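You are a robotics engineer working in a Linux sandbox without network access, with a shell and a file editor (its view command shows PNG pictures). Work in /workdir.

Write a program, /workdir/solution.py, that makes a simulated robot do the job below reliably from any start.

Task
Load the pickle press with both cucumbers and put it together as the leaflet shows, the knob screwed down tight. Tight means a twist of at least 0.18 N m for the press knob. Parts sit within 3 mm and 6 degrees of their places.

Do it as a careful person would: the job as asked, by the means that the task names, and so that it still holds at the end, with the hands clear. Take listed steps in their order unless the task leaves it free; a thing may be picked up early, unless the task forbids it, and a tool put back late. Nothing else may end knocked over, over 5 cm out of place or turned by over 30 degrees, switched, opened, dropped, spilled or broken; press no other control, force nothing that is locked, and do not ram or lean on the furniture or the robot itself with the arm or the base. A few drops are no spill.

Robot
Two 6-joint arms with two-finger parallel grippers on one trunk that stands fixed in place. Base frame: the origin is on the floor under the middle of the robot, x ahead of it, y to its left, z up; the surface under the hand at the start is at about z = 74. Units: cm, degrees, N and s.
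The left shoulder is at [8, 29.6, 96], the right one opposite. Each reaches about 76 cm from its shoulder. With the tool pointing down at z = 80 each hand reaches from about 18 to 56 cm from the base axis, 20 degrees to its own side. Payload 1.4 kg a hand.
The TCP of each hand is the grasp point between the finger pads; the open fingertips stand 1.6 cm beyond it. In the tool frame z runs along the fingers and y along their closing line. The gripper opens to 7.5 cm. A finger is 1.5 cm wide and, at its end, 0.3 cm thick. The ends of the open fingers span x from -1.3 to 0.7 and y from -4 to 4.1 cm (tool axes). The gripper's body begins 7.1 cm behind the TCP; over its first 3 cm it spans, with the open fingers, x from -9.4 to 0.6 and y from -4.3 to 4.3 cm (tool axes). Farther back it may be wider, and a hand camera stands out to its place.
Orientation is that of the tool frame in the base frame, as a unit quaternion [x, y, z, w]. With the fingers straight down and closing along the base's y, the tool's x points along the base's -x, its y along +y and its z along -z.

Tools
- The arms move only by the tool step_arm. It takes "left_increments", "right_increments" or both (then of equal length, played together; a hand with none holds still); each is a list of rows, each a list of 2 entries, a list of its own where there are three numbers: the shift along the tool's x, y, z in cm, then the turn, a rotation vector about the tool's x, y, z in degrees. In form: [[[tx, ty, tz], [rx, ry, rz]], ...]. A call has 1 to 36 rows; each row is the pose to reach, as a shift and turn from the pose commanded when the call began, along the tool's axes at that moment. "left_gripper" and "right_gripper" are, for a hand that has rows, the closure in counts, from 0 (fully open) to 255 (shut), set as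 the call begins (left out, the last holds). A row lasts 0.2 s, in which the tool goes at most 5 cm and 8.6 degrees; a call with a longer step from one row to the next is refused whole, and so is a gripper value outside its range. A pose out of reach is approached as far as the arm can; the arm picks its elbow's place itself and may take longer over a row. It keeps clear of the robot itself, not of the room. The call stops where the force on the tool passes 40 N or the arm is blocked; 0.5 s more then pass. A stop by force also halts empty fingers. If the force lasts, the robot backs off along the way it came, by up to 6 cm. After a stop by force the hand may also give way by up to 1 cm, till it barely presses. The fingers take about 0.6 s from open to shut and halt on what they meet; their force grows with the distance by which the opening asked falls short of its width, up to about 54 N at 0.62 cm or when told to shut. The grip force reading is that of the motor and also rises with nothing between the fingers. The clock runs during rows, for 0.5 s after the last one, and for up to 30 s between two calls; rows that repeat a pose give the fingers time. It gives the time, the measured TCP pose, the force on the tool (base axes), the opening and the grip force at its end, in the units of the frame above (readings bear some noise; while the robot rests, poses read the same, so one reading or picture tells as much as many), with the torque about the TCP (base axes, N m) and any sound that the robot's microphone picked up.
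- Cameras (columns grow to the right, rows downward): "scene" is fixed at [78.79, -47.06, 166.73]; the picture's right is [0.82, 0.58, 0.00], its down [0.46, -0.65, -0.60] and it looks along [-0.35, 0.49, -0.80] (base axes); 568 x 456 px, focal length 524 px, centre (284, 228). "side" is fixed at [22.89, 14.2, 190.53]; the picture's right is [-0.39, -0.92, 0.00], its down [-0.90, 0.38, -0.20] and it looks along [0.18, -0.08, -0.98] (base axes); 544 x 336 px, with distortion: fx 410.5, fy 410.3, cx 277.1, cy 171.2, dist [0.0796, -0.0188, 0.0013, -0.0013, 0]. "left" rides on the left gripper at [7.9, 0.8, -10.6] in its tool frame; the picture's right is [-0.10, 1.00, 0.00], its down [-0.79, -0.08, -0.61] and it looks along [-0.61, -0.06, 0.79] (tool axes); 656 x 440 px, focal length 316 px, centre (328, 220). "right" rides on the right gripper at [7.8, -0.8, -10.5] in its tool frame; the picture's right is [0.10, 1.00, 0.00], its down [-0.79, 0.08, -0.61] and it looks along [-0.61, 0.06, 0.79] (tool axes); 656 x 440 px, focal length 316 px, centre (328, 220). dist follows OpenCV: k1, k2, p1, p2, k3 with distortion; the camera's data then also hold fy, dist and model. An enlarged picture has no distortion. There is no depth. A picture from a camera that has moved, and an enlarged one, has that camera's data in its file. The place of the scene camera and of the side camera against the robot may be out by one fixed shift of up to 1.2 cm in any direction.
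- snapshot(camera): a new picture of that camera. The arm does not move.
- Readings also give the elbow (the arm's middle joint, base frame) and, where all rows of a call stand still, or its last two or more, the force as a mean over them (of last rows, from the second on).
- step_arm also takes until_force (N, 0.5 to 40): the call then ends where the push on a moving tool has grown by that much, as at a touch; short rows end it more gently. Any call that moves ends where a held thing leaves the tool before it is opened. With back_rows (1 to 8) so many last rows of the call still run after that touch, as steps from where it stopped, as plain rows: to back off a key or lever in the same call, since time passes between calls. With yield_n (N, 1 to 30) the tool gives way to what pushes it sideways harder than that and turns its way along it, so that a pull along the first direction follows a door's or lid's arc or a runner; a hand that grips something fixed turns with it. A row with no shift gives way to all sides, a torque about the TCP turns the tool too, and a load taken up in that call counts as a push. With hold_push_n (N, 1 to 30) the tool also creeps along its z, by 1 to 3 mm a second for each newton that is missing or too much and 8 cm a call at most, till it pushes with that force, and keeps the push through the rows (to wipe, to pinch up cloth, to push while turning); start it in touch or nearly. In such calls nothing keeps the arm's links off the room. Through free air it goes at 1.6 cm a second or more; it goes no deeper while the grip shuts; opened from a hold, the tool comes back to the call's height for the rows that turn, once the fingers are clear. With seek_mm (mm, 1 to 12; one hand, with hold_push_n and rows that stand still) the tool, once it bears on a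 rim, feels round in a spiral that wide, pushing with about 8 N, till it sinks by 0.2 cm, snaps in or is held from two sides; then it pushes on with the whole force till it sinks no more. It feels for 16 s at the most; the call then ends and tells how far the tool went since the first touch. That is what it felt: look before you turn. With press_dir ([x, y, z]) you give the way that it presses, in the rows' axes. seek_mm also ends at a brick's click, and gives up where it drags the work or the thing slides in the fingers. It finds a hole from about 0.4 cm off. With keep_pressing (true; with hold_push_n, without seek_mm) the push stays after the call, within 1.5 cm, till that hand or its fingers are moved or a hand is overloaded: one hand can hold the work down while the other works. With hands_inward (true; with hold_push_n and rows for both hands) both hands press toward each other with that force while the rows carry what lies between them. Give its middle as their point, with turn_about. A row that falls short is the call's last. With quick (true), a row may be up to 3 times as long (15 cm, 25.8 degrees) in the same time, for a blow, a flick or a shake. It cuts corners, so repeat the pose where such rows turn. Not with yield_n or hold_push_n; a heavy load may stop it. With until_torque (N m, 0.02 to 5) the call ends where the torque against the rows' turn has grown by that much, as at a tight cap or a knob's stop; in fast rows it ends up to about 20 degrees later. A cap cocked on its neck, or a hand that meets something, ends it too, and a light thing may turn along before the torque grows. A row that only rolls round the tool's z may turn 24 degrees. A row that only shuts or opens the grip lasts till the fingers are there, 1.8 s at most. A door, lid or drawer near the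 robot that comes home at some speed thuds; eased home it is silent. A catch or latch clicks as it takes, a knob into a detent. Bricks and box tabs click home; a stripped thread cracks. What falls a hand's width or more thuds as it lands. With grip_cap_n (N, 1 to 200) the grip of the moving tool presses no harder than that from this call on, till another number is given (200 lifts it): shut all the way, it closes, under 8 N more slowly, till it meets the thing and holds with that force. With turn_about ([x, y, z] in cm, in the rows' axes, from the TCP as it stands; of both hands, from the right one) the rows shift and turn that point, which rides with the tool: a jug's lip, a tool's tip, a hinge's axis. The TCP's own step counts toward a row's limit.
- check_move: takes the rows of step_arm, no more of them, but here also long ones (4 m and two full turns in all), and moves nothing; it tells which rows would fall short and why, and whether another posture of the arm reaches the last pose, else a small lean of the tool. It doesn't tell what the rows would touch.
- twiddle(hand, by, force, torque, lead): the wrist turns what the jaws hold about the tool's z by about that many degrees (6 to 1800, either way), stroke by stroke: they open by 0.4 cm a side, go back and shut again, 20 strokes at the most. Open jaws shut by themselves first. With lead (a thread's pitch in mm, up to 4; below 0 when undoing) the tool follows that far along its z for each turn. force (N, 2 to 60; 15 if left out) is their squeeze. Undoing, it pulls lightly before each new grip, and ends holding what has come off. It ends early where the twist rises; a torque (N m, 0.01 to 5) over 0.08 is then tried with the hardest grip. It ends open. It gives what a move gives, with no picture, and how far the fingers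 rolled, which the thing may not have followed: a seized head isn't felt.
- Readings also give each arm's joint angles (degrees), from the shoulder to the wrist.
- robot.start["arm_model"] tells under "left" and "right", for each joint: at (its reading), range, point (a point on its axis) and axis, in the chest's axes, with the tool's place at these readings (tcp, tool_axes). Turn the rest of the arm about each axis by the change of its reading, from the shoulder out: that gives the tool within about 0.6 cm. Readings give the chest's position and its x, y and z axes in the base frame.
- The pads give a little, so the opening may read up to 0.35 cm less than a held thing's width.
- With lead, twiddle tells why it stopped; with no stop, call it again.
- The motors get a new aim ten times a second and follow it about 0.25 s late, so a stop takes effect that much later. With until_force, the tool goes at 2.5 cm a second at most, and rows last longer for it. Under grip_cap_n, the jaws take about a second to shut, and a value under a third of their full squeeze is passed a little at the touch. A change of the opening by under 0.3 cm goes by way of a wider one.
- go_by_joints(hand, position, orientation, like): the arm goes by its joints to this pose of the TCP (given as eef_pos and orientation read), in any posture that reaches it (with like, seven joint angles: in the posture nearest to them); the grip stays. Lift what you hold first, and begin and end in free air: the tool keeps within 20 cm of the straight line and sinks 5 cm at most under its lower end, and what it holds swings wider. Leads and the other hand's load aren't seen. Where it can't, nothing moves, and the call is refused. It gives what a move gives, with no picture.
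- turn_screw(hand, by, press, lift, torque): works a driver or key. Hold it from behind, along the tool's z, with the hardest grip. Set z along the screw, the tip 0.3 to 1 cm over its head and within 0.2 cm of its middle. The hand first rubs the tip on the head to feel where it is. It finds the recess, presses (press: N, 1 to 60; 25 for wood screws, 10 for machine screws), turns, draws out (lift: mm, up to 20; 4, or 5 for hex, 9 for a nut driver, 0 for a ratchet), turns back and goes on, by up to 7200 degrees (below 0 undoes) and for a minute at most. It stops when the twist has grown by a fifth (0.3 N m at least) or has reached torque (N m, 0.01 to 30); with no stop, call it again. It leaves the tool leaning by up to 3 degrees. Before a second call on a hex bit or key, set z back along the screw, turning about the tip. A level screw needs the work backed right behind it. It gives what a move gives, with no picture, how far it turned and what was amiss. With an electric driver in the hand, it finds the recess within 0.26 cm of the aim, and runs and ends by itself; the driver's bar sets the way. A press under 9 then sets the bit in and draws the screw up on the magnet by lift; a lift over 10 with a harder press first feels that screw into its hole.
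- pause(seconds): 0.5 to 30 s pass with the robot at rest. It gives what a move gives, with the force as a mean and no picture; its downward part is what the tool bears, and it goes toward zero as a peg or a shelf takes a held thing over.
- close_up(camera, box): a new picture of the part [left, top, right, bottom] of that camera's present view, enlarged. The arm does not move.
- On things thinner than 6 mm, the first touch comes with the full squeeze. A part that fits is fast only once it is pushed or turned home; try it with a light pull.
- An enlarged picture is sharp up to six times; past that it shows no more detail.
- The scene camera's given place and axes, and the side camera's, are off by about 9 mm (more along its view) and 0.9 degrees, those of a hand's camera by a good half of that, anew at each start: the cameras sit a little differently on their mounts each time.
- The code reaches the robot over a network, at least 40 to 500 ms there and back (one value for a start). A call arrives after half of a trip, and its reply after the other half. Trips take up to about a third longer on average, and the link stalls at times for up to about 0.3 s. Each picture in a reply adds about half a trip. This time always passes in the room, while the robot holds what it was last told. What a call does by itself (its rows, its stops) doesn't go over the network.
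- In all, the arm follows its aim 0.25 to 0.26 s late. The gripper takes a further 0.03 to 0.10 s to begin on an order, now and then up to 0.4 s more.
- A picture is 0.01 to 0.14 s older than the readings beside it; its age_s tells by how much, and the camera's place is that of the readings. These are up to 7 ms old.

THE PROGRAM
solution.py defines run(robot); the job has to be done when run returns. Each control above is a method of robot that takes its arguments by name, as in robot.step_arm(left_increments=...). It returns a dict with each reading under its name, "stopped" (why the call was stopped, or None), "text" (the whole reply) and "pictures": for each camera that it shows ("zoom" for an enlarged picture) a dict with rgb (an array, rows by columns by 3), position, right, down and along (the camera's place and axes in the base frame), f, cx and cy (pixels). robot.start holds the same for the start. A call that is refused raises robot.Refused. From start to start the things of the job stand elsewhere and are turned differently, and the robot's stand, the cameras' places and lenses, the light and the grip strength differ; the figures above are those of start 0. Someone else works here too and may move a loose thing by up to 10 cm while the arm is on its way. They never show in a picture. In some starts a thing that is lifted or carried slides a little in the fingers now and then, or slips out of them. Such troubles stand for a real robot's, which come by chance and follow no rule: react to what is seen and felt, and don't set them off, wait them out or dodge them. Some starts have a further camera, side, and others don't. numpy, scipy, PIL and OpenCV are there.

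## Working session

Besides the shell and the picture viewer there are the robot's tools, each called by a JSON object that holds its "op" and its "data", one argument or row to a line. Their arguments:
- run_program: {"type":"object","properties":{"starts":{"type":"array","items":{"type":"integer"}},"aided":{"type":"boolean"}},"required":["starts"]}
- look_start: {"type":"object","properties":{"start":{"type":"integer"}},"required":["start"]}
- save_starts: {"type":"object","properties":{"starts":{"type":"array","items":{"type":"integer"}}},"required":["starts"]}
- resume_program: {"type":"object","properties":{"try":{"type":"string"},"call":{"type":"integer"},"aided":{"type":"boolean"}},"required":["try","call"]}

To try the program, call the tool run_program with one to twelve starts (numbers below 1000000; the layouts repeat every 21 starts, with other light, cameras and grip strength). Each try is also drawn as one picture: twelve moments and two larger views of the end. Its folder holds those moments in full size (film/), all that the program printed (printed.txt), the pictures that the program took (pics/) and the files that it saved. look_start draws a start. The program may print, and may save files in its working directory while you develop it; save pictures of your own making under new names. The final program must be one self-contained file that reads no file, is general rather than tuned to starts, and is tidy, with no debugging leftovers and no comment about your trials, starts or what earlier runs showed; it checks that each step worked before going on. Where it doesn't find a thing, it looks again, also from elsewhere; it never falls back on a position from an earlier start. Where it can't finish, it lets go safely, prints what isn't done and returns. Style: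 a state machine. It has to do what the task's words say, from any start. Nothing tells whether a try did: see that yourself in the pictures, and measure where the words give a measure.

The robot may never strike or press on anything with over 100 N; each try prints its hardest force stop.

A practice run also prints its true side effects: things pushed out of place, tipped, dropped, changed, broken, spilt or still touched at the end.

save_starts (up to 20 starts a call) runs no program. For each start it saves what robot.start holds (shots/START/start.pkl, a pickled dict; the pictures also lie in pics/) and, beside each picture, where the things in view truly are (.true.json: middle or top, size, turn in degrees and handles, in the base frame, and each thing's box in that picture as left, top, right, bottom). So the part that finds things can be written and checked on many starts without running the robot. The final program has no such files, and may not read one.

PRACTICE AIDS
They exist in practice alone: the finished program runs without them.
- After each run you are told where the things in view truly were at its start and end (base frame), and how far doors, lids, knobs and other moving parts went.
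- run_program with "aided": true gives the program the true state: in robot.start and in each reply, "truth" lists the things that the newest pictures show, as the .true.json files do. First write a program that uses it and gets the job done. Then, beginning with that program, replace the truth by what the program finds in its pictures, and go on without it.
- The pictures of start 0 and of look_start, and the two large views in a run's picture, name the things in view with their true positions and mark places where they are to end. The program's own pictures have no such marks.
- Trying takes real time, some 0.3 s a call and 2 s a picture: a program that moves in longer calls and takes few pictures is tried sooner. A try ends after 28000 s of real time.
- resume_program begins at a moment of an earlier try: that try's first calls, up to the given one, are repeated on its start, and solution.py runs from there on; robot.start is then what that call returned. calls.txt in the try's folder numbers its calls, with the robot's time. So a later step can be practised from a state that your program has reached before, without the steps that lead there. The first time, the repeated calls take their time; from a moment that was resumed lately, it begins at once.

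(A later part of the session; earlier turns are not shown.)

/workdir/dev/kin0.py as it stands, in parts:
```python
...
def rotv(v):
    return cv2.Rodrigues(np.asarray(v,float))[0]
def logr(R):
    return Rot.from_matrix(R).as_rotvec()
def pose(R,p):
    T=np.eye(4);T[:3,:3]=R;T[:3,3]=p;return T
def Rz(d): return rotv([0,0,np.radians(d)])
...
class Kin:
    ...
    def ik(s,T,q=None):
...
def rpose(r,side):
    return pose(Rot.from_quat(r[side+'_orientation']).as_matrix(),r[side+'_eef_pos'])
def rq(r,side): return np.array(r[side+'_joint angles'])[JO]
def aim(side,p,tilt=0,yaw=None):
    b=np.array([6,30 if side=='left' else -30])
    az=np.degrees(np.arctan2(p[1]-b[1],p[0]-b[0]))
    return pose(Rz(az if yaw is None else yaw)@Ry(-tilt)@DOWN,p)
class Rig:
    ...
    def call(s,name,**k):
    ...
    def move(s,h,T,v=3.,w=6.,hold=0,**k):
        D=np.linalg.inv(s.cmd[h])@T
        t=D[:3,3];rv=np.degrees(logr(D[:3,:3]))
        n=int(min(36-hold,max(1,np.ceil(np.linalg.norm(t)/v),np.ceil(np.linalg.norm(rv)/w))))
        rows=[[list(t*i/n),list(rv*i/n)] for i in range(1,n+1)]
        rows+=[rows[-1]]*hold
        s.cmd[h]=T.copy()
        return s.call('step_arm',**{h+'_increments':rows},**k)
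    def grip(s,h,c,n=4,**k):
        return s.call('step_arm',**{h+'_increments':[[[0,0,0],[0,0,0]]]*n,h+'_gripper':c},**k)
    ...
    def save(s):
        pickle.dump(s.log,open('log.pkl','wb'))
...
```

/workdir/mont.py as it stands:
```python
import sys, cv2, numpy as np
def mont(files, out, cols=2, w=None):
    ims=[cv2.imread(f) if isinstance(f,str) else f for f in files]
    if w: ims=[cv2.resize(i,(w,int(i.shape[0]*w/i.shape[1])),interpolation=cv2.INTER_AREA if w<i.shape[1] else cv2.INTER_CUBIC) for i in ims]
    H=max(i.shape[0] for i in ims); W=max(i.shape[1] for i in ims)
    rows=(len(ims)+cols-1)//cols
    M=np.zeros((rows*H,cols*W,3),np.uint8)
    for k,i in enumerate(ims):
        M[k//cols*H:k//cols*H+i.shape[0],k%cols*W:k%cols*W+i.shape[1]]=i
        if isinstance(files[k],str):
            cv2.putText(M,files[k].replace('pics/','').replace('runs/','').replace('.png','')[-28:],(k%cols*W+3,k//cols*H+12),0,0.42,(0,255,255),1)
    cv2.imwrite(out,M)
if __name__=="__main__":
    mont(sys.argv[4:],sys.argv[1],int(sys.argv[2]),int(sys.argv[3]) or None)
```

View /workdir/tmp/a.png

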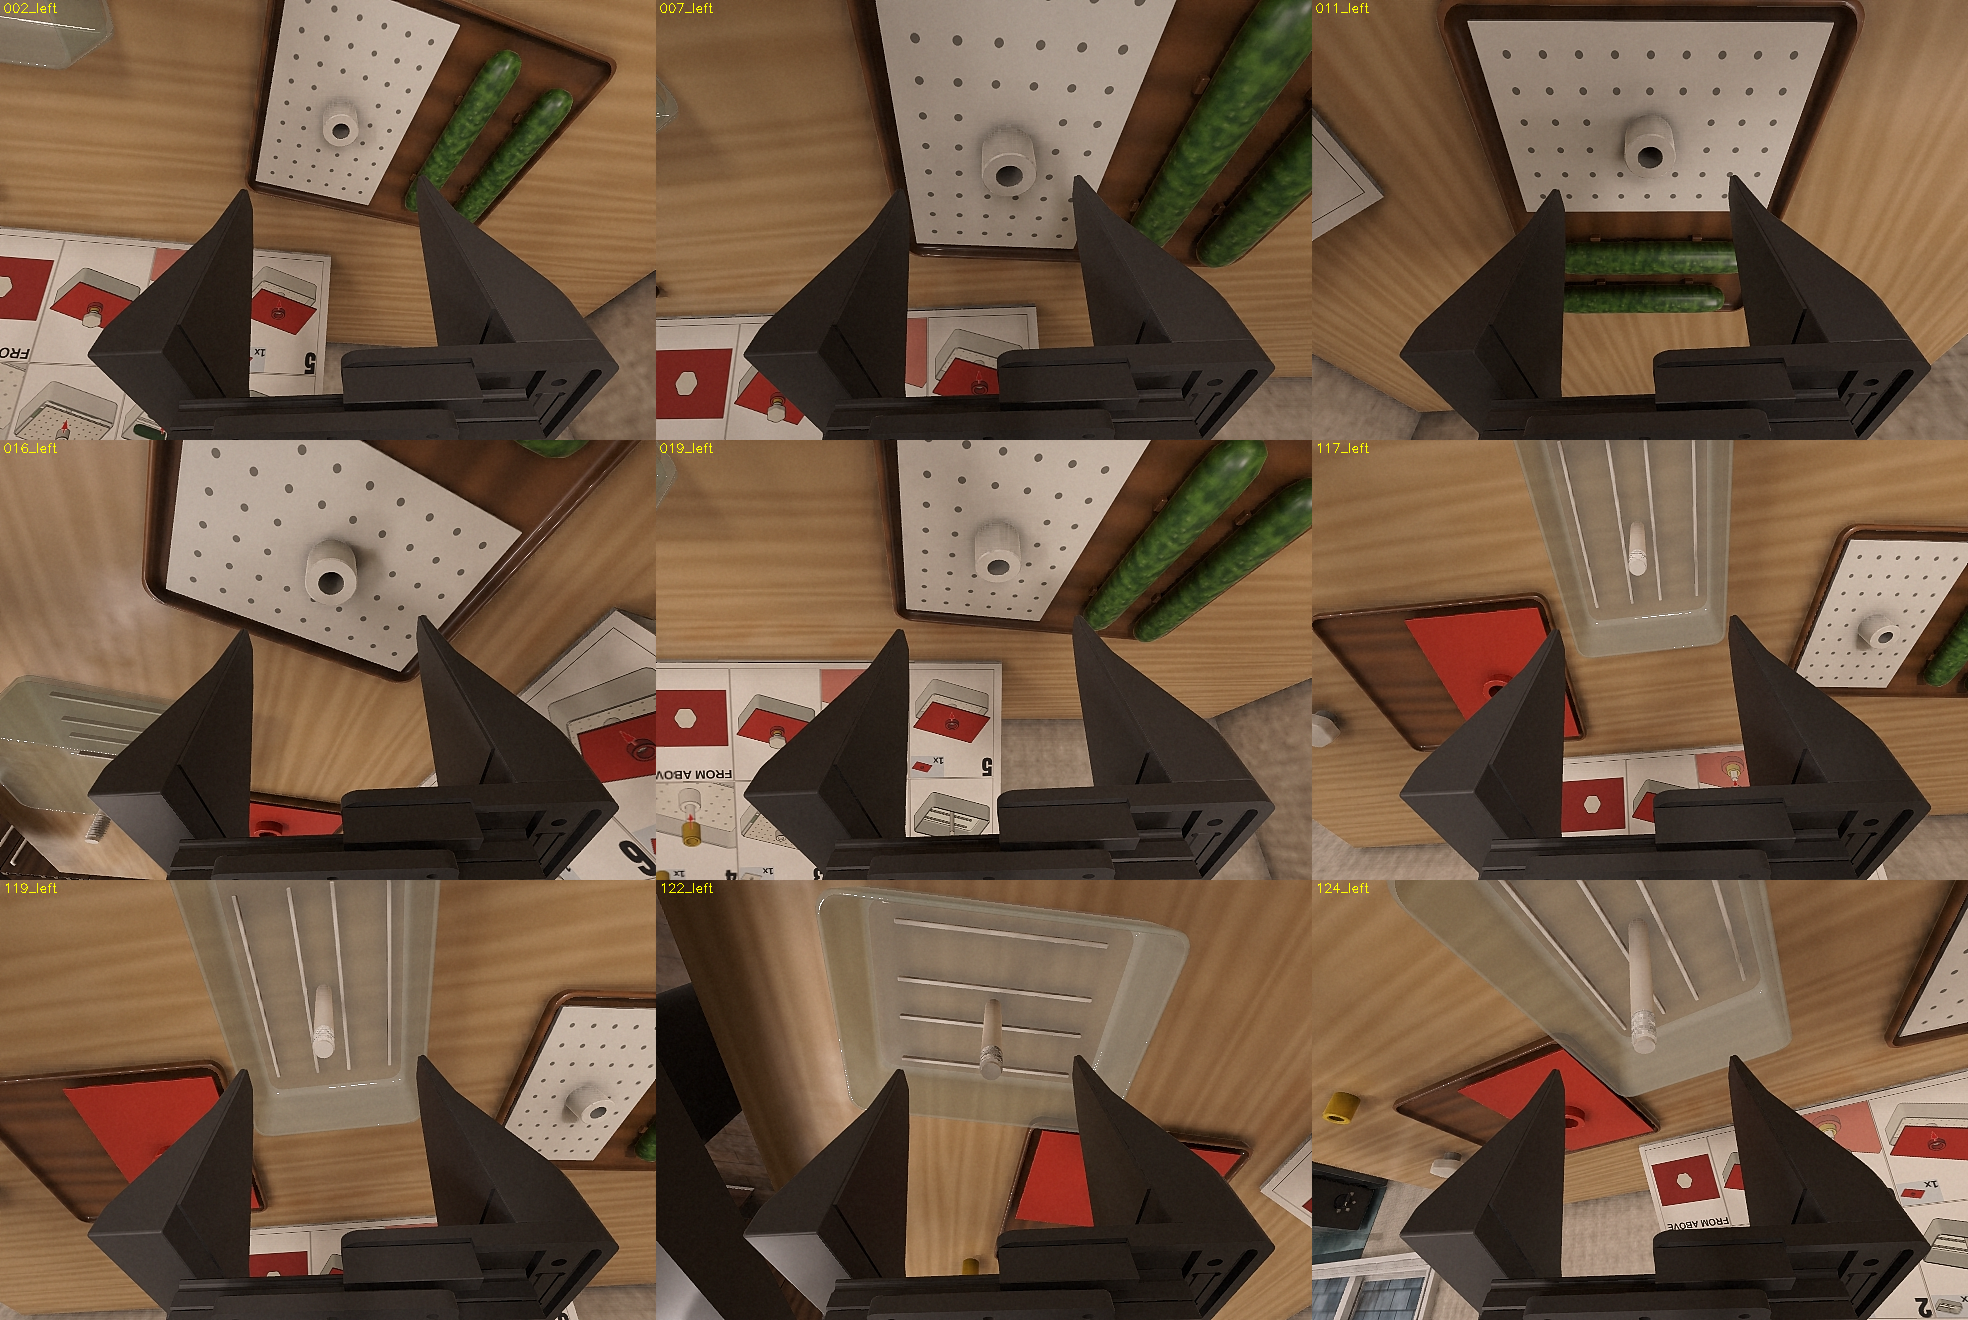

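View /workdir/runs/003_start0/film.png

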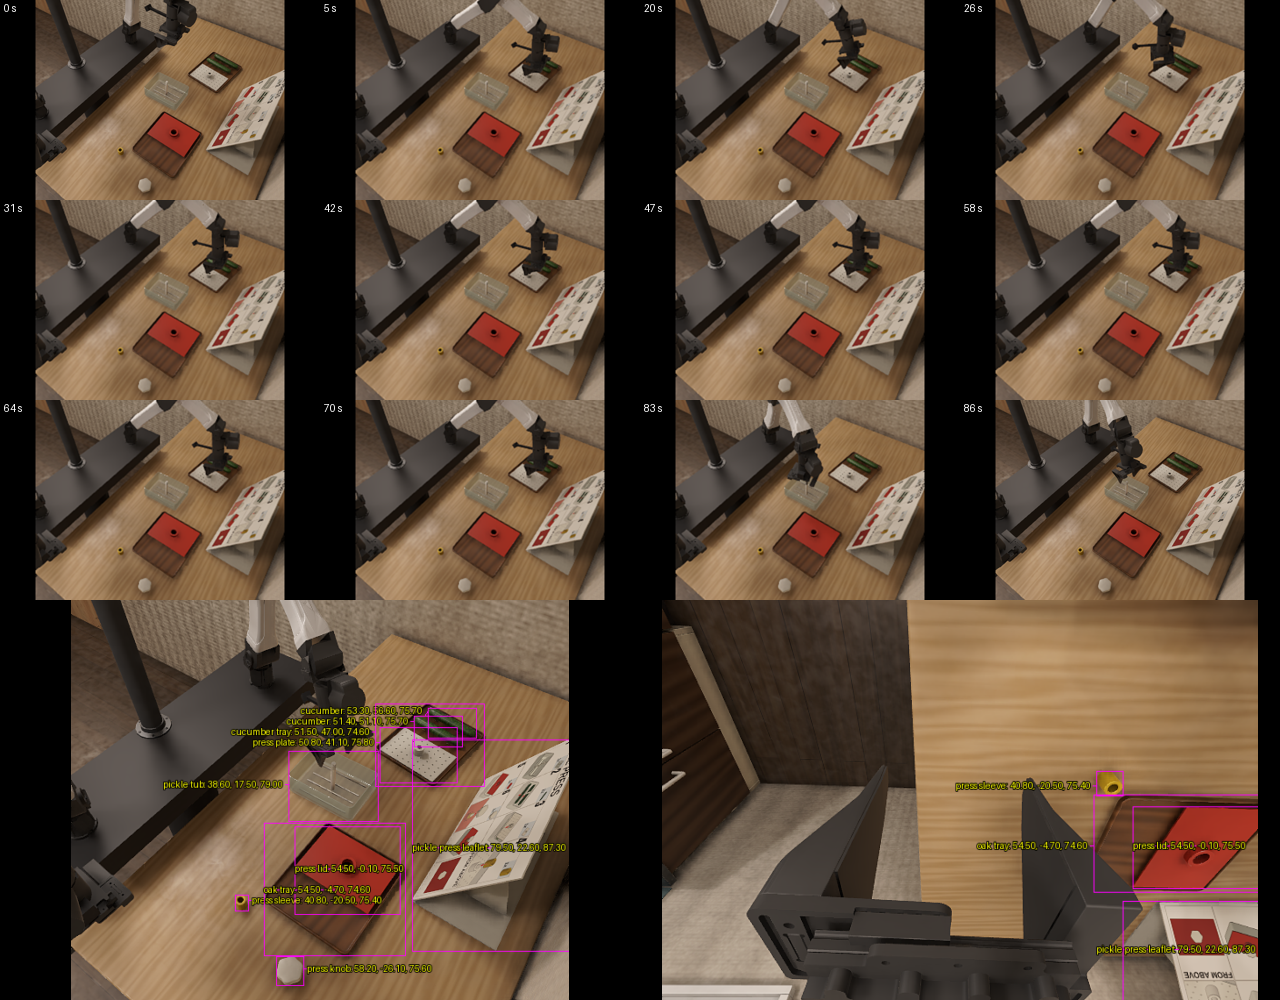

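```bash
cd /workdir; cat > dev/an0.py <<'E'
import sys; sys.path.insert(0,'/workdir/dev')
from kin0 import *
import glob,json
from scipy.optimize import least_squares
def loadrun(d):
    log=pickle.load(open(d+'/log.pkl','rb'))
    fs=sorted(f for f in glob.glob(d+'/pics/*.png') if '/000_' not in f)
    out=[];k=0;last=None
    for e in log:
        if 'left_eef_pos' in e: last=e
        for c,p in e['cams'].items():
            p=dict(p);p['file']=fs[k];k+=1;p['read']=last;p['cam']=e['args'].get('camera');p['truth']=e.get('truth');p['n']=e['n']
            out.append(p)
    return log,out
def img(p): return cv2.imread(p['file'])[:,:,::-1].copy()
def camT(p): return pose(Rot.from_matrix(np.array([p['right'],p['down'],p['along']]).T).as_matrix(),p['position'])
def Kof(p): return np.array([[p['f'],0,p['cx']-.5],[0,p['f'],p['cy']-.5],[0,0,1]])
def proj(K,T,X):
    Y=(np.asarray(X)-T[:3,3])@T[:3,:3]; return Y[:,:2]/Y[:,2:]*K[0,0]+K[:2,2]
def dots(im):
    g=cv2.GaussianBlur(im.astype(np.float32).mean(2),(0,0),.7)
    bg=cv2.morphologyEx(g,cv2.MORPH_CLOSE,cv2.getStructuringElement(cv2.MORPH_ELLIPSE,(19,19)))
    r=1-g/(bg+1)
    n,lab,st,c=cv2.connectedComponentsWithStats((r>.15).astype(np.uint8))
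    b=cv2.blur(im.astype(np.float32),(15,15));out=[]
    for i in range(1,n):
        x,y,w,h,a=st[i]
        if a<3 or max(w,h)>18 or a<.5*w*h or x<3 or y<3:continue
        col=b[int(c[i,1]),int(c[i,0])]
        if col[2]<.75*col[0] or col[0]<110: continue
        W=np.clip(r[y-1:y+h+1,x-1:x+w+1]-.08,0,None);yy,xx=np.mgrid[:W.shape[0],:W.shape[1]]
        out.append([(W*xx).sum()/W.sum()+x-1,(W*yy).sum()/W.sum()+y-1])
    return np.array(out)
def grid(px=1.8,py=1.8):
    return np.array([[i*px,(j-2.5)*py,0] for i in range(-4,5) for j in range(6) if not(abs(i)<=1 and j in(2,3))])
def platepose(p,TP,G):
    D=dots(img(p));K=Kof(p);T=camT(p);X=G@TP[:3,:3].T+TP[:3,3]
    best=None;U0=proj(K,T,X)
    c=np.argmin(np.linalg.norm(D-D.mean(0),axis=1))
    for k in np.argsort(np.linalg.norm(U0-D[c],axis=1))[:12]:
        U=U0+D[c]-U0[k]
        for th in (8,8,5,3,2):
            d=np.linalg.norm(U[:,None]-D[None],axis=2);j=d.argmin(1);ok=d.min(1)<th
            if ok.sum()<8:break
            Ti=np.linalg.inv(T)
            _,rv,tv=cv2.solvePnP(X[ok],D[j[ok]],K,None,logr(Ti[:3,:3]).copy(),Ti[:3,3].copy(),True)
            Tn=np.linalg.inv(pose(rotv(rv.ravel()),tv.ravel()));U=proj(K,Tn,X)
        else:
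            if best is None or ok.sum()>best[0]: best=(ok.sum(),Tn,np.sqrt(((U[ok]-D[j[ok]])**2).mean()),G[ok],D[j[ok]])
    return best
E
cat > tmp/t.py <<'E'
from an0 import *
log,P=loadrun('runs/003_start0')
TP=pose(Rz(-7),[50.8,41.1,74.8]);G=grid()
p=P[0];b=platepose(p,TP,G);print(b[0],b[2])
H=cv2.findHomography(b[3][:,:2],b[4])[0]
im=img(p)
S=40;A=np.array([[1/S,0,-10],[0,1/S,-7.5],[0,0,1]])
o=cv2.warpPerspective(im,H@A,(800,600),flags=cv2.INTER_LINEAR|cv2.WARP_INVERSE_MAP).astype(float)[:,:,2]
for prof,o0 in((o[200:400].mean(0),10),(o[:,200:600].mean(1),7.5)):
    g=np.gradient(prof);print(g.argmax()/S-o0,g.argmin()/S-o0)
for p in P[:-4]:
    b=platepose(p,TP,G);T=camT(p);Tt=b[1];W=rpose(p['read'],'left')
    M=np.linalg.inv(camT(P[20]))@rpose(P[20]['read'],'left')
    print(p['n'],b[0],round(b[2],2),'dcam',(Tt[:3,3]-T[:3,3]).round(2),'dtcp',((Tt@M)[:3,3]-(T@M)[:3,3]).round(2),'rot',np.degrees(logr(Tt[:3,:3]@T[:3,:3].T)).round(1),rq(p['read'],'left').round(0), ((T@M)[:3,3]-W[:3,3]).round(2))
E
PYTHONPATH=dev python3 tmp/t.py
```

```text
Traceback (most recent call last):
  File "/workdir/tmp/t.py", line 1, in <module>
    from an0 import *
  File "/workdir/dev/an0.py", line 2, in <module>
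    from kin0 import *
  File "/workdir/dev/kin0.py", line 1, in <module>
    import numpy as np, pickle, time, cv2
ModuleNotFoundError: No module named 'cv2'
```

```bash
cd /workdir; echo $PYTHONPATH; cat > py <<'E'
#!/bin/bash
PYTHONPATH=/workdir/dev:/workdir:$PYTHONPATH exec python3 "$@"
E
chmod +x py; ./py tmp/t.py
```

```text
  File "/workdir/tmp/t.py", line 4, in <module>
    p=P[0];b=platepose(p,TP,G);print(b[0],b[2])
                                     ~^^^
TypeError: 'NoneType' object is not subscriptable
```

```bash
cd /workdir; cat > tmp/t2.py <<'E'
from an0 import *
log,P=loadrun('runs/003_start0')
TP=pose(Rz(-7),[50.8,41.1,74.8]);G=grid()
p=P[0];im=img(p);print(im[100,300],im[30,330],im[100,100],p['file'])
for u in dots(im):cv2.circle(im,tuple(u.astype(int)),4,(255,0,0))
for u in proj(Kof(p),camT(p),G@TP[:3,:3].T+TP[:3,3]):cv2.circle(im,tuple(u.astype(int)),2,(0,0,255))
cv2.imwrite('tmp/a.png',im[:260,200:520,::-1])
E
./py tmp/t2.py
```

```text
[168 149 132] [178 159 146] [149 113  76] runs/003_start0/pics/002_left.png
```

View /workdir/tmp/a.png

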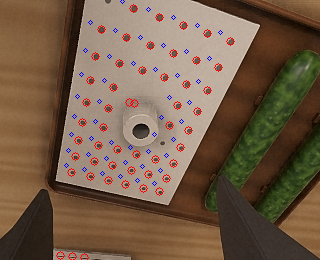

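```bash
cd /workdir; sed -i 's/c=np.argmin(np.linalg.norm(D-D.mean(0),axis=1))/cs=np.argsort(np.linalg.norm(D-U0.mean(0),axis=1))[3:9:2]/; s/for k in np.argsort(np.linalg.norm(U0-D\[c\],axis=1))\[:12\]:/for c,k in [(c,k) for c in cs for k in np.argsort(np.linalg.norm(U0-D[c],axis=1))[:6]]:/; s/col\[2\]<.75/col[2]<.68/' dev/an0.py; ./py tmp/t.py
```

```text
46 0.06898603324727118
-8.7 8.649999999999999
-5.95 5.925000000000001
2 46 0.07 dcam [ 0.59 -0.43 -0.04] dtcp [ 0.25 -0.47 -0.38] rot [-1.1  1.9  0.8] [-13.  37.  72.  62.  90.   0.] [0.02 0.02 0.  ]
4 48 0.07 dcam [ 0.59 -0.32 -0.1 ] dtcp [ 0.26 -0.31 -0.35] rot [-0.9  1.8  1.2] [-12.  49.  61.  69.  90. -11.] [0.06 0.03 0.13]
6 40 0.08 dcam [ 0.4  -0.66 -0.02] dtcp [-0.02 -0.71 -0.48] rot [-1.2  2.7  0.8] [-13.  46.  78.  45.  87. -13.] [0.33 0.09 0.  ]
8 43 0.09 dcam [ 0.62 -0.28 -0.12] dtcp [ 0.33 -0.45 -0.52] rot [-1.5  1.7  0.4] [-13.  46.  78.  43.  96.  24.] [ 0.   -0.04  0.02]
10 45 0.07 dcam [ 0.51  0.01 -0.21] dtcp [ 0.29 -0.16 -0.39] rot [-1.   0.9  0.4] [-17.  50.  68.  59.  95.  71.] [ 0.01 -0.04  0.02]
12 41 0.23 dcam [ 0.23 -0.56 -0.22] dtcp [-0.01 -0.48 -0.51] rot [-0.7  2.4  1.3] [-14.  48.  76.  47.  80. -41.] [-0.02 -0.01  0.01]
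14 45 0.17 dcam [-0.07 -0.48 -0.31] dtcp [-0.22 -0.46 -0.36] rot [-0.3  2.   1.3] [-11.  49.  70.  60.  84. -78.] [0.1  0.04 0.01]
16 39 0.05 dcam [ 0.45 -0.55 -0.13] dtcp [ 0.23 -0.65 -0.6 ] rot [-1.5  2.2  0.3] [-15.  25. 106.  21.  87.  -6.] [0.1  0.03 0.06]
18 47 0.06 dcam [ 0.62 -0.54 -0.17] dtcp [ 0.38 -0.61 -0.53] rot [-1.5  1.8  0.7] [-16.  24. 106.  31.  87.  -6.] [-0.12 -0.05  0.01]
20 48 0.05 dcam [ 0.65 -0.15 -0.15] dtcp [ 0.41 -0.2  -0.35] rot [-1.1  1.3  1. ] [-15.  44.  48.  84.  90.  -5.] [-0.52 -0.15  0.08]
22 46 0.05 dcam [ 0.72 -0.37 -0.15] dtcp [ 0.37 -0.49 -0.36] rot [-1.1  1.7  0.8] [-17.  35.  66.  85.  90.  -6.] [0.01 0.01 0.01]
24 43 0.07 dcam [ 0.5  -0.03 -0.05] dtcp [ 0.1  -0.15 -0.43] rot [-1.3  2.1  0.7] [-9. 30. 96. 48. 94. 29.] [0.28 0.03 0.05]
26 46 0.11 dcam [ 0.33 -0.82 -0.27] dtcp [ 0.1  -0.85 -0.42] rot [-1.   2.2  1. ] [-22.  34.  86.  53.  82. -60.] [0.   0.   0.01]
28 41 0.05 dcam [ 0.47 -0.36 -0.03] dtcp [ 0.18 -0.41 -0.38] rot [-1.3  2.1  0.8] [-14.  43.  81.  42.  86. -15.] [-0.01 -0.02 -0.02]
31 36 0.05 dcam [ 0.45 -0.41 -0.06] dtcp [ 0.16 -0.42 -0.43] rot [-1.3  2.1  0.9] [-14.  44.  79.  42.  86. -14.] [0.07 0.02 0.06]
34 36 0.06 dcam [ 0.47 -0.37 -0.06] dtcp [ 0.2  -0.38 -0.41] rot [-1.3  2.   0.9] [-14.  45.  77.  42.  86. -14.] [ 0.   -0.03  0.02]
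37 36 0.07 dcam [ 0.47 -0.4  -0.08] dtcp [ 0.19 -0.4  -0.44] rot [-1.3  2.1  0.9] [-14.  45.  77.  42.  86. -14.] [ 0.01 -0.    0.03]
40 35 0.05 dcam [ 0.48 -0.4  -0.09] dtcp [ 0.19 -0.42 -0.45] rot [-1.3  2.1  1. ] [-14.  45.  78.  42.  86. -14.] [-0.    0.    0.01]
43 41 0.05 dcam [ 0.48 -0.43 -0.11] dtcp [ 0.17 -0.45 -0.48] rot [-1.3  2.2  0.9] [-14.  45.  80.  41.  86. -14.] [-0.   -0.02  0.  ]
46 40 0.05 dcam [ 0.5  -0.5  -0.15] dtcp [ 0.18 -0.53 -0.52] rot [-1.3  2.2  0.9] [-14.  45.  82.  41.  86. -14.] [-0.    0.01  0.02]
49 40 0.05 dcam [ 0.5  -0.47 -0.13] dtcp [ 0.18 -0.5  -0.5 ] rot [-1.3  2.2  0.9] [-14.  45.  82.  40.  86. -14.] [0. 0. 0.]
52 40 0.05 dcam [ 0.47 -0.46 -0.1 ] dtcp [ 0.18 -0.48 -0.46] rot [-1.3  2.1  0.9] [-14.  45.  80.  40.  86. -14.] [0.03 0.03 0.01]
55 38 0.13 dcam [ 0.53 -0.58 -0.08] dtcp [ 0.24 -0.63 -0.44] rot [-1.3  2.1  0.7] [-14.  45.  80.  40.  86. -14.] [ 0.02 -0.02  0.02]
58 36 0.06 dcam [ 0.54 -0.64 -0.07] dtcp [ 0.25 -0.69 -0.43] rot [-1.3  2.1  0.7] [-14.  45.  80.  41.  86. -14.] [ 0.01  0.   -0.02]
61 36 0.06 dcam [ 0.51 -0.55 -0.08] dtcp [ 0.22 -0.59 -0.44] rot [-1.3  2.1  0.8] [-14.  45.  79.  41.  86. -14.] [ 0.01 -0.    0.01]
64 36 0.06 dcam [ 0.47 -0.4  -0.07] dtcp [ 0.18 -0.41 -0.44] rot [-1.3  2.1  0.9] [-14.  45.  79.  41.  86. -14.] [ 0.02 -0.03 -0.01]
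67 36 0.06 dcam [ 0.45 -0.38 -0.1 ] dtcp [ 0.16 -0.39 -0.47] rot [-1.3  2.1  1. ] [-14.  45.  79.  41.  86. -13.] [ 0.01 -0.04  0.01]
70 36 0.05 dcam [ 0.48 -0.38 -0.09] dtcp [ 0.18 -0.39 -0.45] rot [-1.3  2.1  1. ] [-13.  45.  80.  41.  86. -13.] [ 0.01 -0.01  0.01]
73 36 0.05 dcam [ 0.49 -0.43 -0.09] dtcp [ 0.2  -0.45 -0.45] rot [-1.3  2.1  0.9] [-13.  45.  80.  41.  86. -13.] [ 0.01 -0.01  0.01]
76 36 0.05 dcam [ 0.52 -0.59 -0.08] dtcp [ 0.22 -0.64 -0.44] rot [-1.2  2.1  0.7] [-14.  45.  80.  41.  86. -13.] [-0.01 -0.04 -0.01]
79 36 0.05 dcam [ 0.52 -0.6  -0.09] dtcp [ 0.22 -0.65 -0.46] rot [-1.2  2.1  0.7] [-14.  45.  80.  41.  86. -13.] [-0.   -0.04 -0.01]
82 38 0.09 dcam [ 0.53 -0.6  -0.12] dtcp [ 0.22 -0.66 -0.49] rot [-1.2  2.2  0.7] [-14.  45.  79.  42.  86. -13.] [0.   0.01 0.02]
85 38 0.09 dcam [ 0.54 -0.59 -0.1 ] dtcp [ 0.23 -0.65 -0.47] rot [-1.2  2.1  0.7] [-14.  45.  79.  42.  86. -13.] [ 0.   -0.    0.03]
88 38 0.11 dcam [ 0.53 -0.6  -0.07] dtcp [ 0.23 -0.66 -0.44] rot [-1.2  2.1  0.7] [-14.  45.  79.  42.  86. -13.] [ 0.   -0.    0.03]
91 35 0.05 dcam [ 0.52 -0.59 -0.06] dtcp [ 0.22 -0.64 -0.43] rot [-1.2  2.1  0.7] [-14.  45.  79.  41.  86. -13.] [ 0.03 -0.01  0.02]
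94 36 0.05 dcam [ 0.52 -0.62 -0.04] dtcp [ 0.23 -0.67 -0.41] rot [-1.2  2.1  0.7] [-14.  45.  79.  40.  86. -13.] [ 0.01 -0.    0.01]
97 36 0.1 dcam [ 0.52 -0.61 -0.06] dtcp [ 0.23 -0.66 -0.43] rot [-1.2  2.1  0.7] [-14.  45.  80.  40.  86. -13.] [0.01 0.01 0.01]
100 36 0.05 dcam [ 0.52 -0.6  -0.08] dtcp [ 0.22 -0.64 -0.45] rot [-1.2  2.1  0.8] [-14.  45.  79.  41.  86. -13.] [0.01 0.01 0.01]
```

```bash
cd /workdir; cat > dev/e2.py <<'E'
def camT(p): return pose(Rot.from_matrix(np.array([p['right'],p['down'],p['along']]).T).as_matrix(),p['position'])
def run(robot):
    g=Rig(robot)
    tr={t['name'].split()[-1]:t for t in robot.start['truth']}
    def shoot(h,X,rad):
        p=g.call('snapshot',camera=h)['pictures'][h]
        if rad is None: return
        T=camT(p);Y=(np.array(X)-T[:3,3])@T[:3,:3];u=Y[:2]/Y[2]*p['f']+[p['cx'],p['cy']]
        H,W=p['rgb'].shape[:2]
        b=min(max(rad*p['f']/Y[2],H/12),H/2-1);a=b*W/H
        u=np.clip(u,[a,b],[W-a,H-b])
        g.call('close_up',camera=h,box=[int(u[0]-a),int(u[1]-b),int(u[0]+a),int(u[1]+b)])
    def goto(h,p,tilt,dy):
        b=np.array([6,30 if h=='left' else -30]);az=np.degrees(np.arctan2(p[1]-b[1],p[0]-b[0]))
        for t in range(tilt,50,5):
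            T=aim(h,p,t,az+dy);q,e=g.kin[h].ik(T)
            if e<.01 and q[2]>30:
                g.move(h,T,hold=4);return True
        return False
    for h in('left','right'):
        s=1 if h=='left' else -1
        b=np.array([6,30*s,0])
        for c in (0,128,255):
            g.grip(h,c,6);g.call('snapshot',camera=h)
            g.call('close_up',camera=h,box=[220,140,440,288])
        g.grip(h,0)
        for p,t,y in[([28,24*s,104],5,-10*s),([30,22*s,112],25,-20*s)]:
            g.move(h,aim(h,p,t,y),hold=4);shoot(h,None,None)
        for name in (['tub','plate','cucumber','lid'] if h=='left' else ['tub','lid','sleeve','knob']):
            if name not in tr: continue
            c=np.array(tr[name]['centre']);top=tr[name]['foot_top_z'][1]
            d=c-b;d[2]=0;d/=np.linalg.norm(d)
            if name=='tub':
                if goto(h,np.r_[(c-18*d)[:2],94],35,0): shoot(h,c,10)
            up=np.r_[(c-3*d)[:2],92]
            if not goto(h,up,10,0): continue
            shoot(h,c,{'sleeve':4,'knob':5}.get(name))
            for t,dy in[(10,-35),(10,35),(30,0)]:
                if goto(h,[c[0],c[1],max(top+5,86 if t>20 or name=='lid' else 84)],t,dy): shoot(h,[c[0],c[1],top-1.5],{'sleeve':3.5,'knob':4.5,'tub':3.5,'plate':3.5,'lid':4}.get(name))
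            goto(h,up,10,0)
        g.move(h,aim(h,[24,48*s,98],0),hold=2)
    for cam in robot.start['pictures']:
        if cam in('scene','side'): shoot(cam,tr['tub']['centre'],12)
    g.save()
    pickle.dump({k:v for k,v in robot.start.items() if k!='pictures'},open('start.pkl','wb'))
E
cat dev/kin0.py dev/e2.py > solution.py
```

```text
(no output)
```

{"op": "run_program", "data": {
  "starts": [0,1,3,7,12,16],
  "aided": true
}}

```text
start 0: the program ran to its end; ended at 160 s after 135 calls; force stops 0; side effects: none; picture: runs/004_start0/film.png
truly, at the start (base frame, cm): pickle tub middle [38.6, 17.5, 79.0], turned -178.0 degrees; cucumber middle [53.3, 56.6, 75.7], turned -7.0 degrees; cucumber middle [51.4, 51.1, 75.7], turned -7.0 degrees; press plate middle [50.8, 41.1, 75.8], turned -7.0 degrees; press sleeve middle [40.8, -20.5, 75.4], turned -26.0 degrees; press lid middle [54.5, -0.1, 75.5], turned 0.0 degrees; press knob middle [58.2, -26.1, 75.6], turned 114.0 degrees; cucumber tray middle [51.5, 47.0, 74.6], turned -97.0 degrees
truly, at the end (base frame, cm): pickle tub middle [38.6, 17.5, 79.0], turned -178.0 degrees; cucumber middle [53.3, 56.6, 75.7], turned -7.0 degrees; cucumber middle [51.4, 51.1, 75.7], turned -7.0 degrees; press plate middle [50.8, 41.1, 75.8], turned -7.0 degrees; press sleeve middle [40.8, -20.5, 75.4], turned -26.0 degrees; press lid middle [54.5, -0.1, 75.5], turned 0.0 degrees; press knob middle [58.2, -26.1, 75.6], turned 114.0 degrees; cucumber tray middle [51.5, 47.0, 74.6], turned -97.0 degrees

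start 1: the program ran to its end; ended at 144 s after 123 calls; force stops 0; side effects: none; picture: runs/004_start1/film.png
truly, at the start (base frame, cm): pickle tub middle [53.4, 2.3, 79.0], turned 94.0 degrees; cucumber middle [53.6, 37.9, 75.7], turned -3.0 degrees; cucumber middle [52.2, 32.2, 75.7], turned -3.0 degrees; press plate middle [52.3, 22.2, 75.8], turned -3.0 degrees; press sleeve middle [35.6, -31.3, 75.4], turned -157.0 degrees; press lid middle [53.7, -20.1, 75.5], turned -1.0 degrees; press knob middle [44.2, -32.4, 76.0], turned -76.0 degrees; oak tray middle [53.6, -24.7, 74.6], turned -91.0 degrees; cucumber tray middle [52.6, 28.2, 74.6], turned -93.0 degrees
truly, at the end (base frame, cm): pickle tub middle [48.1, 2.1, 79.0], turned 90.0 degrees; cucumber middle [53.6, 37.9, 75.7], turned -3.0 degrees; cucumber middle [52.2, 32.2, 75.7], turned -3.0 degrees; press plate middle [52.3, 22.2, 75.8], turned -3.0 degrees; press sleeve middle [35.6, -31.3, 75.4], turned -157.0 degrees; press lid middle [53.7, -20.1, 75.5], turned -1.0 degrees; press knob middle [44.2, -32.4, 76.0], turned -76.0 degrees; cucumber tray middle [52.6, 28.2, 74.6], turned -93.0 degrees; oak tray middle [53.6, -24.7, 74.6], turned -91.0 degrees

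start 3: the program ran to its end; ended at 167 s after 126 calls; force stops 0; side effects: none; picture: runs/004_start3/film.png
truly, at the start (base frame, cm): pickle tub middle [53.0, 6.4, 79.0], turned -98.0 degrees; cucumber middle [55.0, 42.0, 75.7], turned -3.0 degrees; cucumber middle [53.5, 36.3, 75.7], turned -3.0 degrees; press plate middle [53.6, 26.3, 75.8], turned -3.0 degrees; press sleeve middle [54.0, -30.4, 75.8], turned -113.0 degrees; press lid middle [54.5, -15.1, 75.5], turned 0.0 degrees; press knob middle [38.2, -4.0, 75.6], turned -122.0 degrees; oak tray middle [54.5, -19.7, 74.6], turned -90.0 degrees; cucumber tray middle [53.9, 32.3, 74.6], turned -93.0 degrees
truly, at the end (base frame, cm): pickle tub middle [53.0, 6.4, 79.0], turned -98.0 degrees; cucumber middle [55.0, 42.0, 75.7], turned -3.0 degrees; cucumber middle [53.5, 36.3, 75.7], turned -3.0 degrees; press plate middle [53.6, 26.3, 75.8], turned -3.0 degrees; press sleeve middle [54.0, -30.4, 75.8], turned -113.0 degrees; press lid middle [54.5, -15.1, 75.5], turned 0.0 degrees; press knob middle [38.2, -4.0, 75.6], turned -122.0 degrees

start 7: the program ran to its end; ended at 161 s after 135 calls; force stops 0; side effects: none; picture: runs/004_start7/film.png
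truly, at the start (base frame, cm): pickle tub middle [52.2, 11.1, 79.0], turned -83.0 degrees; cucumber middle [53.7, 46.4, 75.7], turned 3.0 degrees; cucumber middle [52.8, 40.6, 75.7], turned 3.0 degrees; press plate middle [54.0, 30.6, 75.8], turned 3.0 degrees; press sleeve middle [38.1, 2.7, 75.4], turned 77.0 degrees; press lid middle [54.5, -10.1, 75.5], turned 0.0 degrees; press knob middle [59.1, -33.4, 75.6], turned 129.0 degrees; cucumber tray middle [53.7, 36.6, 74.6], turned -87.0 degrees; oak tray middle [54.5, -14.7, 74.6], turned -90.0 degrees
truly, at the end (base frame, cm): pickle tub middle [52.2, 11.1, 79.0], turned -83.0 degrees; cucumber middle [53.7, 46.4, 75.7], turned 3.0 degrees; cucumber middle [52.8, 40.6, 75.7], turned 3.0 degrees; press plate middle [54.0, 30.6, 75.8], turned 3.0 degrees; press sleeve middle [38.1, 2.7, 75.4], turned 77.0 degrees; press lid middle [54.5, -10.1, 75.5], turned 0.0 degrees; press knob middle [59.1, -33.4, 75.6], turned 129.0 degrees; cucumber tray middle [53.7, 36.6, 74.6], turned -87.0 degrees

start 12: the program ran to its end; ended at 171 s after 135 calls; force stops 0; side effects: none; picture: runs/004_start12/film.png
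truly, at the start (base frame, cm): pickle tub middle [41.3, 20.4, 79.0], turned -1.0 degrees; cucumber middle [48.9, 53.1, 75.7], turned -11.0 degrees; cucumber middle [46.6, 47.8, 75.7], turned -11.0 degrees; press plate middle [45.2, 37.8, 75.8], turned -11.0 degrees; press sleeve middle [53.6, 7.9, 75.4], turned 104.0 degrees; press lid middle [49.5, -5.1, 75.5], turned 0.0 degrees; press knob middle [46.2, -31.1, 75.6], turned 177.0 degrees; cucumber tray middle [46.3, 43.7, 74.6], turned -101.0 degrees; oak tray middle [49.5, -9.7, 74.6], turned -90.0 degrees
truly, at the end (base frame, cm): pickle tub middle [41.3, 20.4, 79.0], turned -1.0 degrees; cucumber middle [48.9, 53.1, 75.7], turned -11.0 degrees; cucumber middle [46.6, 47.8, 75.7], turned -11.0 degrees; press plate middle [45.2, 37.8, 75.8], turned -11.0 degrees; press sleeve middle [53.6, 7.9, 75.4], turned 104.0 degrees; press lid middle [49.5, -5.1, 75.5], turned 0.0 degrees; press knob middle [46.2, -31.1, 75.6], turned 177.0 degrees; cucumber tray middle [46.3, 43.7, 74.6], turned -101.0 degrees

start 16: the program ran to its end; ended at 164 s after 126 calls; force stops 0; side effects: none; picture: runs/004_start16/film.png
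truly, at the start (base frame, cm): pickle tub middle [54.0, 5.2, 79.0], turned -85.0 degrees; cucumber middle [52.7, 41.7, 75.7], turned -3.0 degrees; cucumber middle [51.3, 36.0, 75.7], turned -3.0 degrees; press plate middle [51.4, 26.0, 75.8], turned -3.0 degrees; press sleeve middle [40.9, -32.9, 75.4], turned -40.0 degrees; press lid middle [54.5, -15.1, 75.5], turned 0.0 degrees; press knob middle [53.7, -40.8, 75.6], turned -78.0 degrees; cucumber tray middle [51.7, 32.0, 74.6], turned -93.0 degrees; oak tray middle [54.5, -19.7, 74.6], turned -90.0 degrees
truly, at the end (base frame, cm): pickle tub middle [54.0, 5.2, 79.0], turned -85.0 degrees; cucumber middle [52.7, 41.7, 75.7], turned -3.0 degrees; cucumber middle [51.3, 36.0, 75.7], turned -3.0 degrees; press plate middle [51.4, 26.0, 75.8], turned -3.0 degrees; press sleeve middle [40.9, -32.9, 75.4], turned -40.0 degrees; press lid middle [54.5, -15.1, 75.5], turned 0.0 degrees; press knob middle [53.7, -40.8, 75.6], turned -78.0 degrees; cucumber tray middle [51.7, 32.0, 74.6], turned -93.0 degrees
```

```bash
cd /workdir; ls runs
```

```text
002_start0
003_start0
004_start0
004_start1
004_start12
004_start16
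004_start3
004_start7
```

```bash
cd /workdir; cat > tmp/t.py <<'E'
from an0 import *
from mont import mont
log,P=loadrun('runs/004_start1')
prev=None
for e in log:
    for t in e.get('truth') or []:
        if t['name']=='pickle tub' and t['centre']!=prev:
            prev=t['centre'];print(e['n'],e['name'],prev,t['yaw'],e.get('left_eef_pos'),e.get('right_eef_pos'),e.get('left_wrist_force'))
print([(e['name'][:4],len(e.get('truth') or [])) for e in log[:24]])
log,P=loadrun('runs/004_start7')
print([(i,p['cam'][0]+p['file'][-5]) for i,p in enumerate(P)])
Z=[p['file'] for p in P if 'zoom' in p['file']]
mont([P[6]['file'],P[7]['file']]+Z[:],'tmp/a.png',6,328)
E
./py tmp/t.py
```

```text
1 step_arm [53.4, 2.3, 79.0] 94.0 [27.78, 43.87, 96.82] [30.84, -13.95, 100.07] [0.5, -0.4, -0.4]
20 step_arm [48.1, 2.1, 79.0] 90.0 [53.53, 2.38, 89.94] [30.84, -13.95, 100.07] [-7.4, 5.0, -1.3]
[('step', 9), ('snap', 9), ('clos', 9), ('step', 9), ('snap', 9), ('clos', 9), ('step', 9), ('snap', 9), ('clos', 9), ('step', 9), ('step', 9), ('snap', 9), ('step', 9), ('snap', 9), ('step', 10), ('snap', 10), ('clos', 10), ('step', 10), ('snap', 10), ('step', 10), ('snap', 10), ('clos', 10), ('step', 10), ('snap', 10)]
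[(0, 'lt'), (1, 'lm'), (2, 'lt'), (3, 'lm'), (4, 'lt'), (5, 'lm'), (6, 'lt'), (7, 'lt'), (8, 'lt'), (9, 'lm'), (10, 'lt'), (11, 'lt'), (12, 'lm'), (13, 'lt'), (14, 'lm'), (15, 'lt'), (16, 'lm'), (17, 'lt'), (18, 'lt'), (19, 'lm'), (20, 'lt'), (21, 'lm'), (22, 'lt'), (23, 'lm'), (24, 'lt'), (25, 'lt'), (26, 'lt'), (27, 'lt'), (28, 'lt'), (29, 'lt'), (30, 'lm'), (31, 'lt'), (32, 'lm'), (33, 'lt'), (34, 'lm'), (35, 'rt'), (36, 'rm'), (37, 'rt'), (38, 'rm'), (39, 'rt'), (40, 'rm'), (41, 'rt'), (42, 'rt'), (43, 'rt'), (44, 'rm'), (45, 'rt'), (46, 'rt'), (47, 'rm'), (48, 'rt'), (49, 'rm'), (50, 'rt'), (51, 'rm'), (52, 'rt'), (53, 'rt'), (54, 'rm'), (55, 'rt'), (56, 'rm'), (57, 'rt'), (58, 'rm'), (59, 'rt'), (60, 'rm'), (61, 'rt'), (62, 'rm'), (63, 'rt'), (64, 'rm'), (65, 'rt'), (66, 'rm'), (67, 'rt'), (68, 'rm'), (69, 'rt'), (70, 'rm'), (71, 'rt'), (72, 'rm'), (73, 'rt'), (74, 'rm'), (75, 'se'), (76, 'sm'), (77, 'se'), (78, 'sm')]
```

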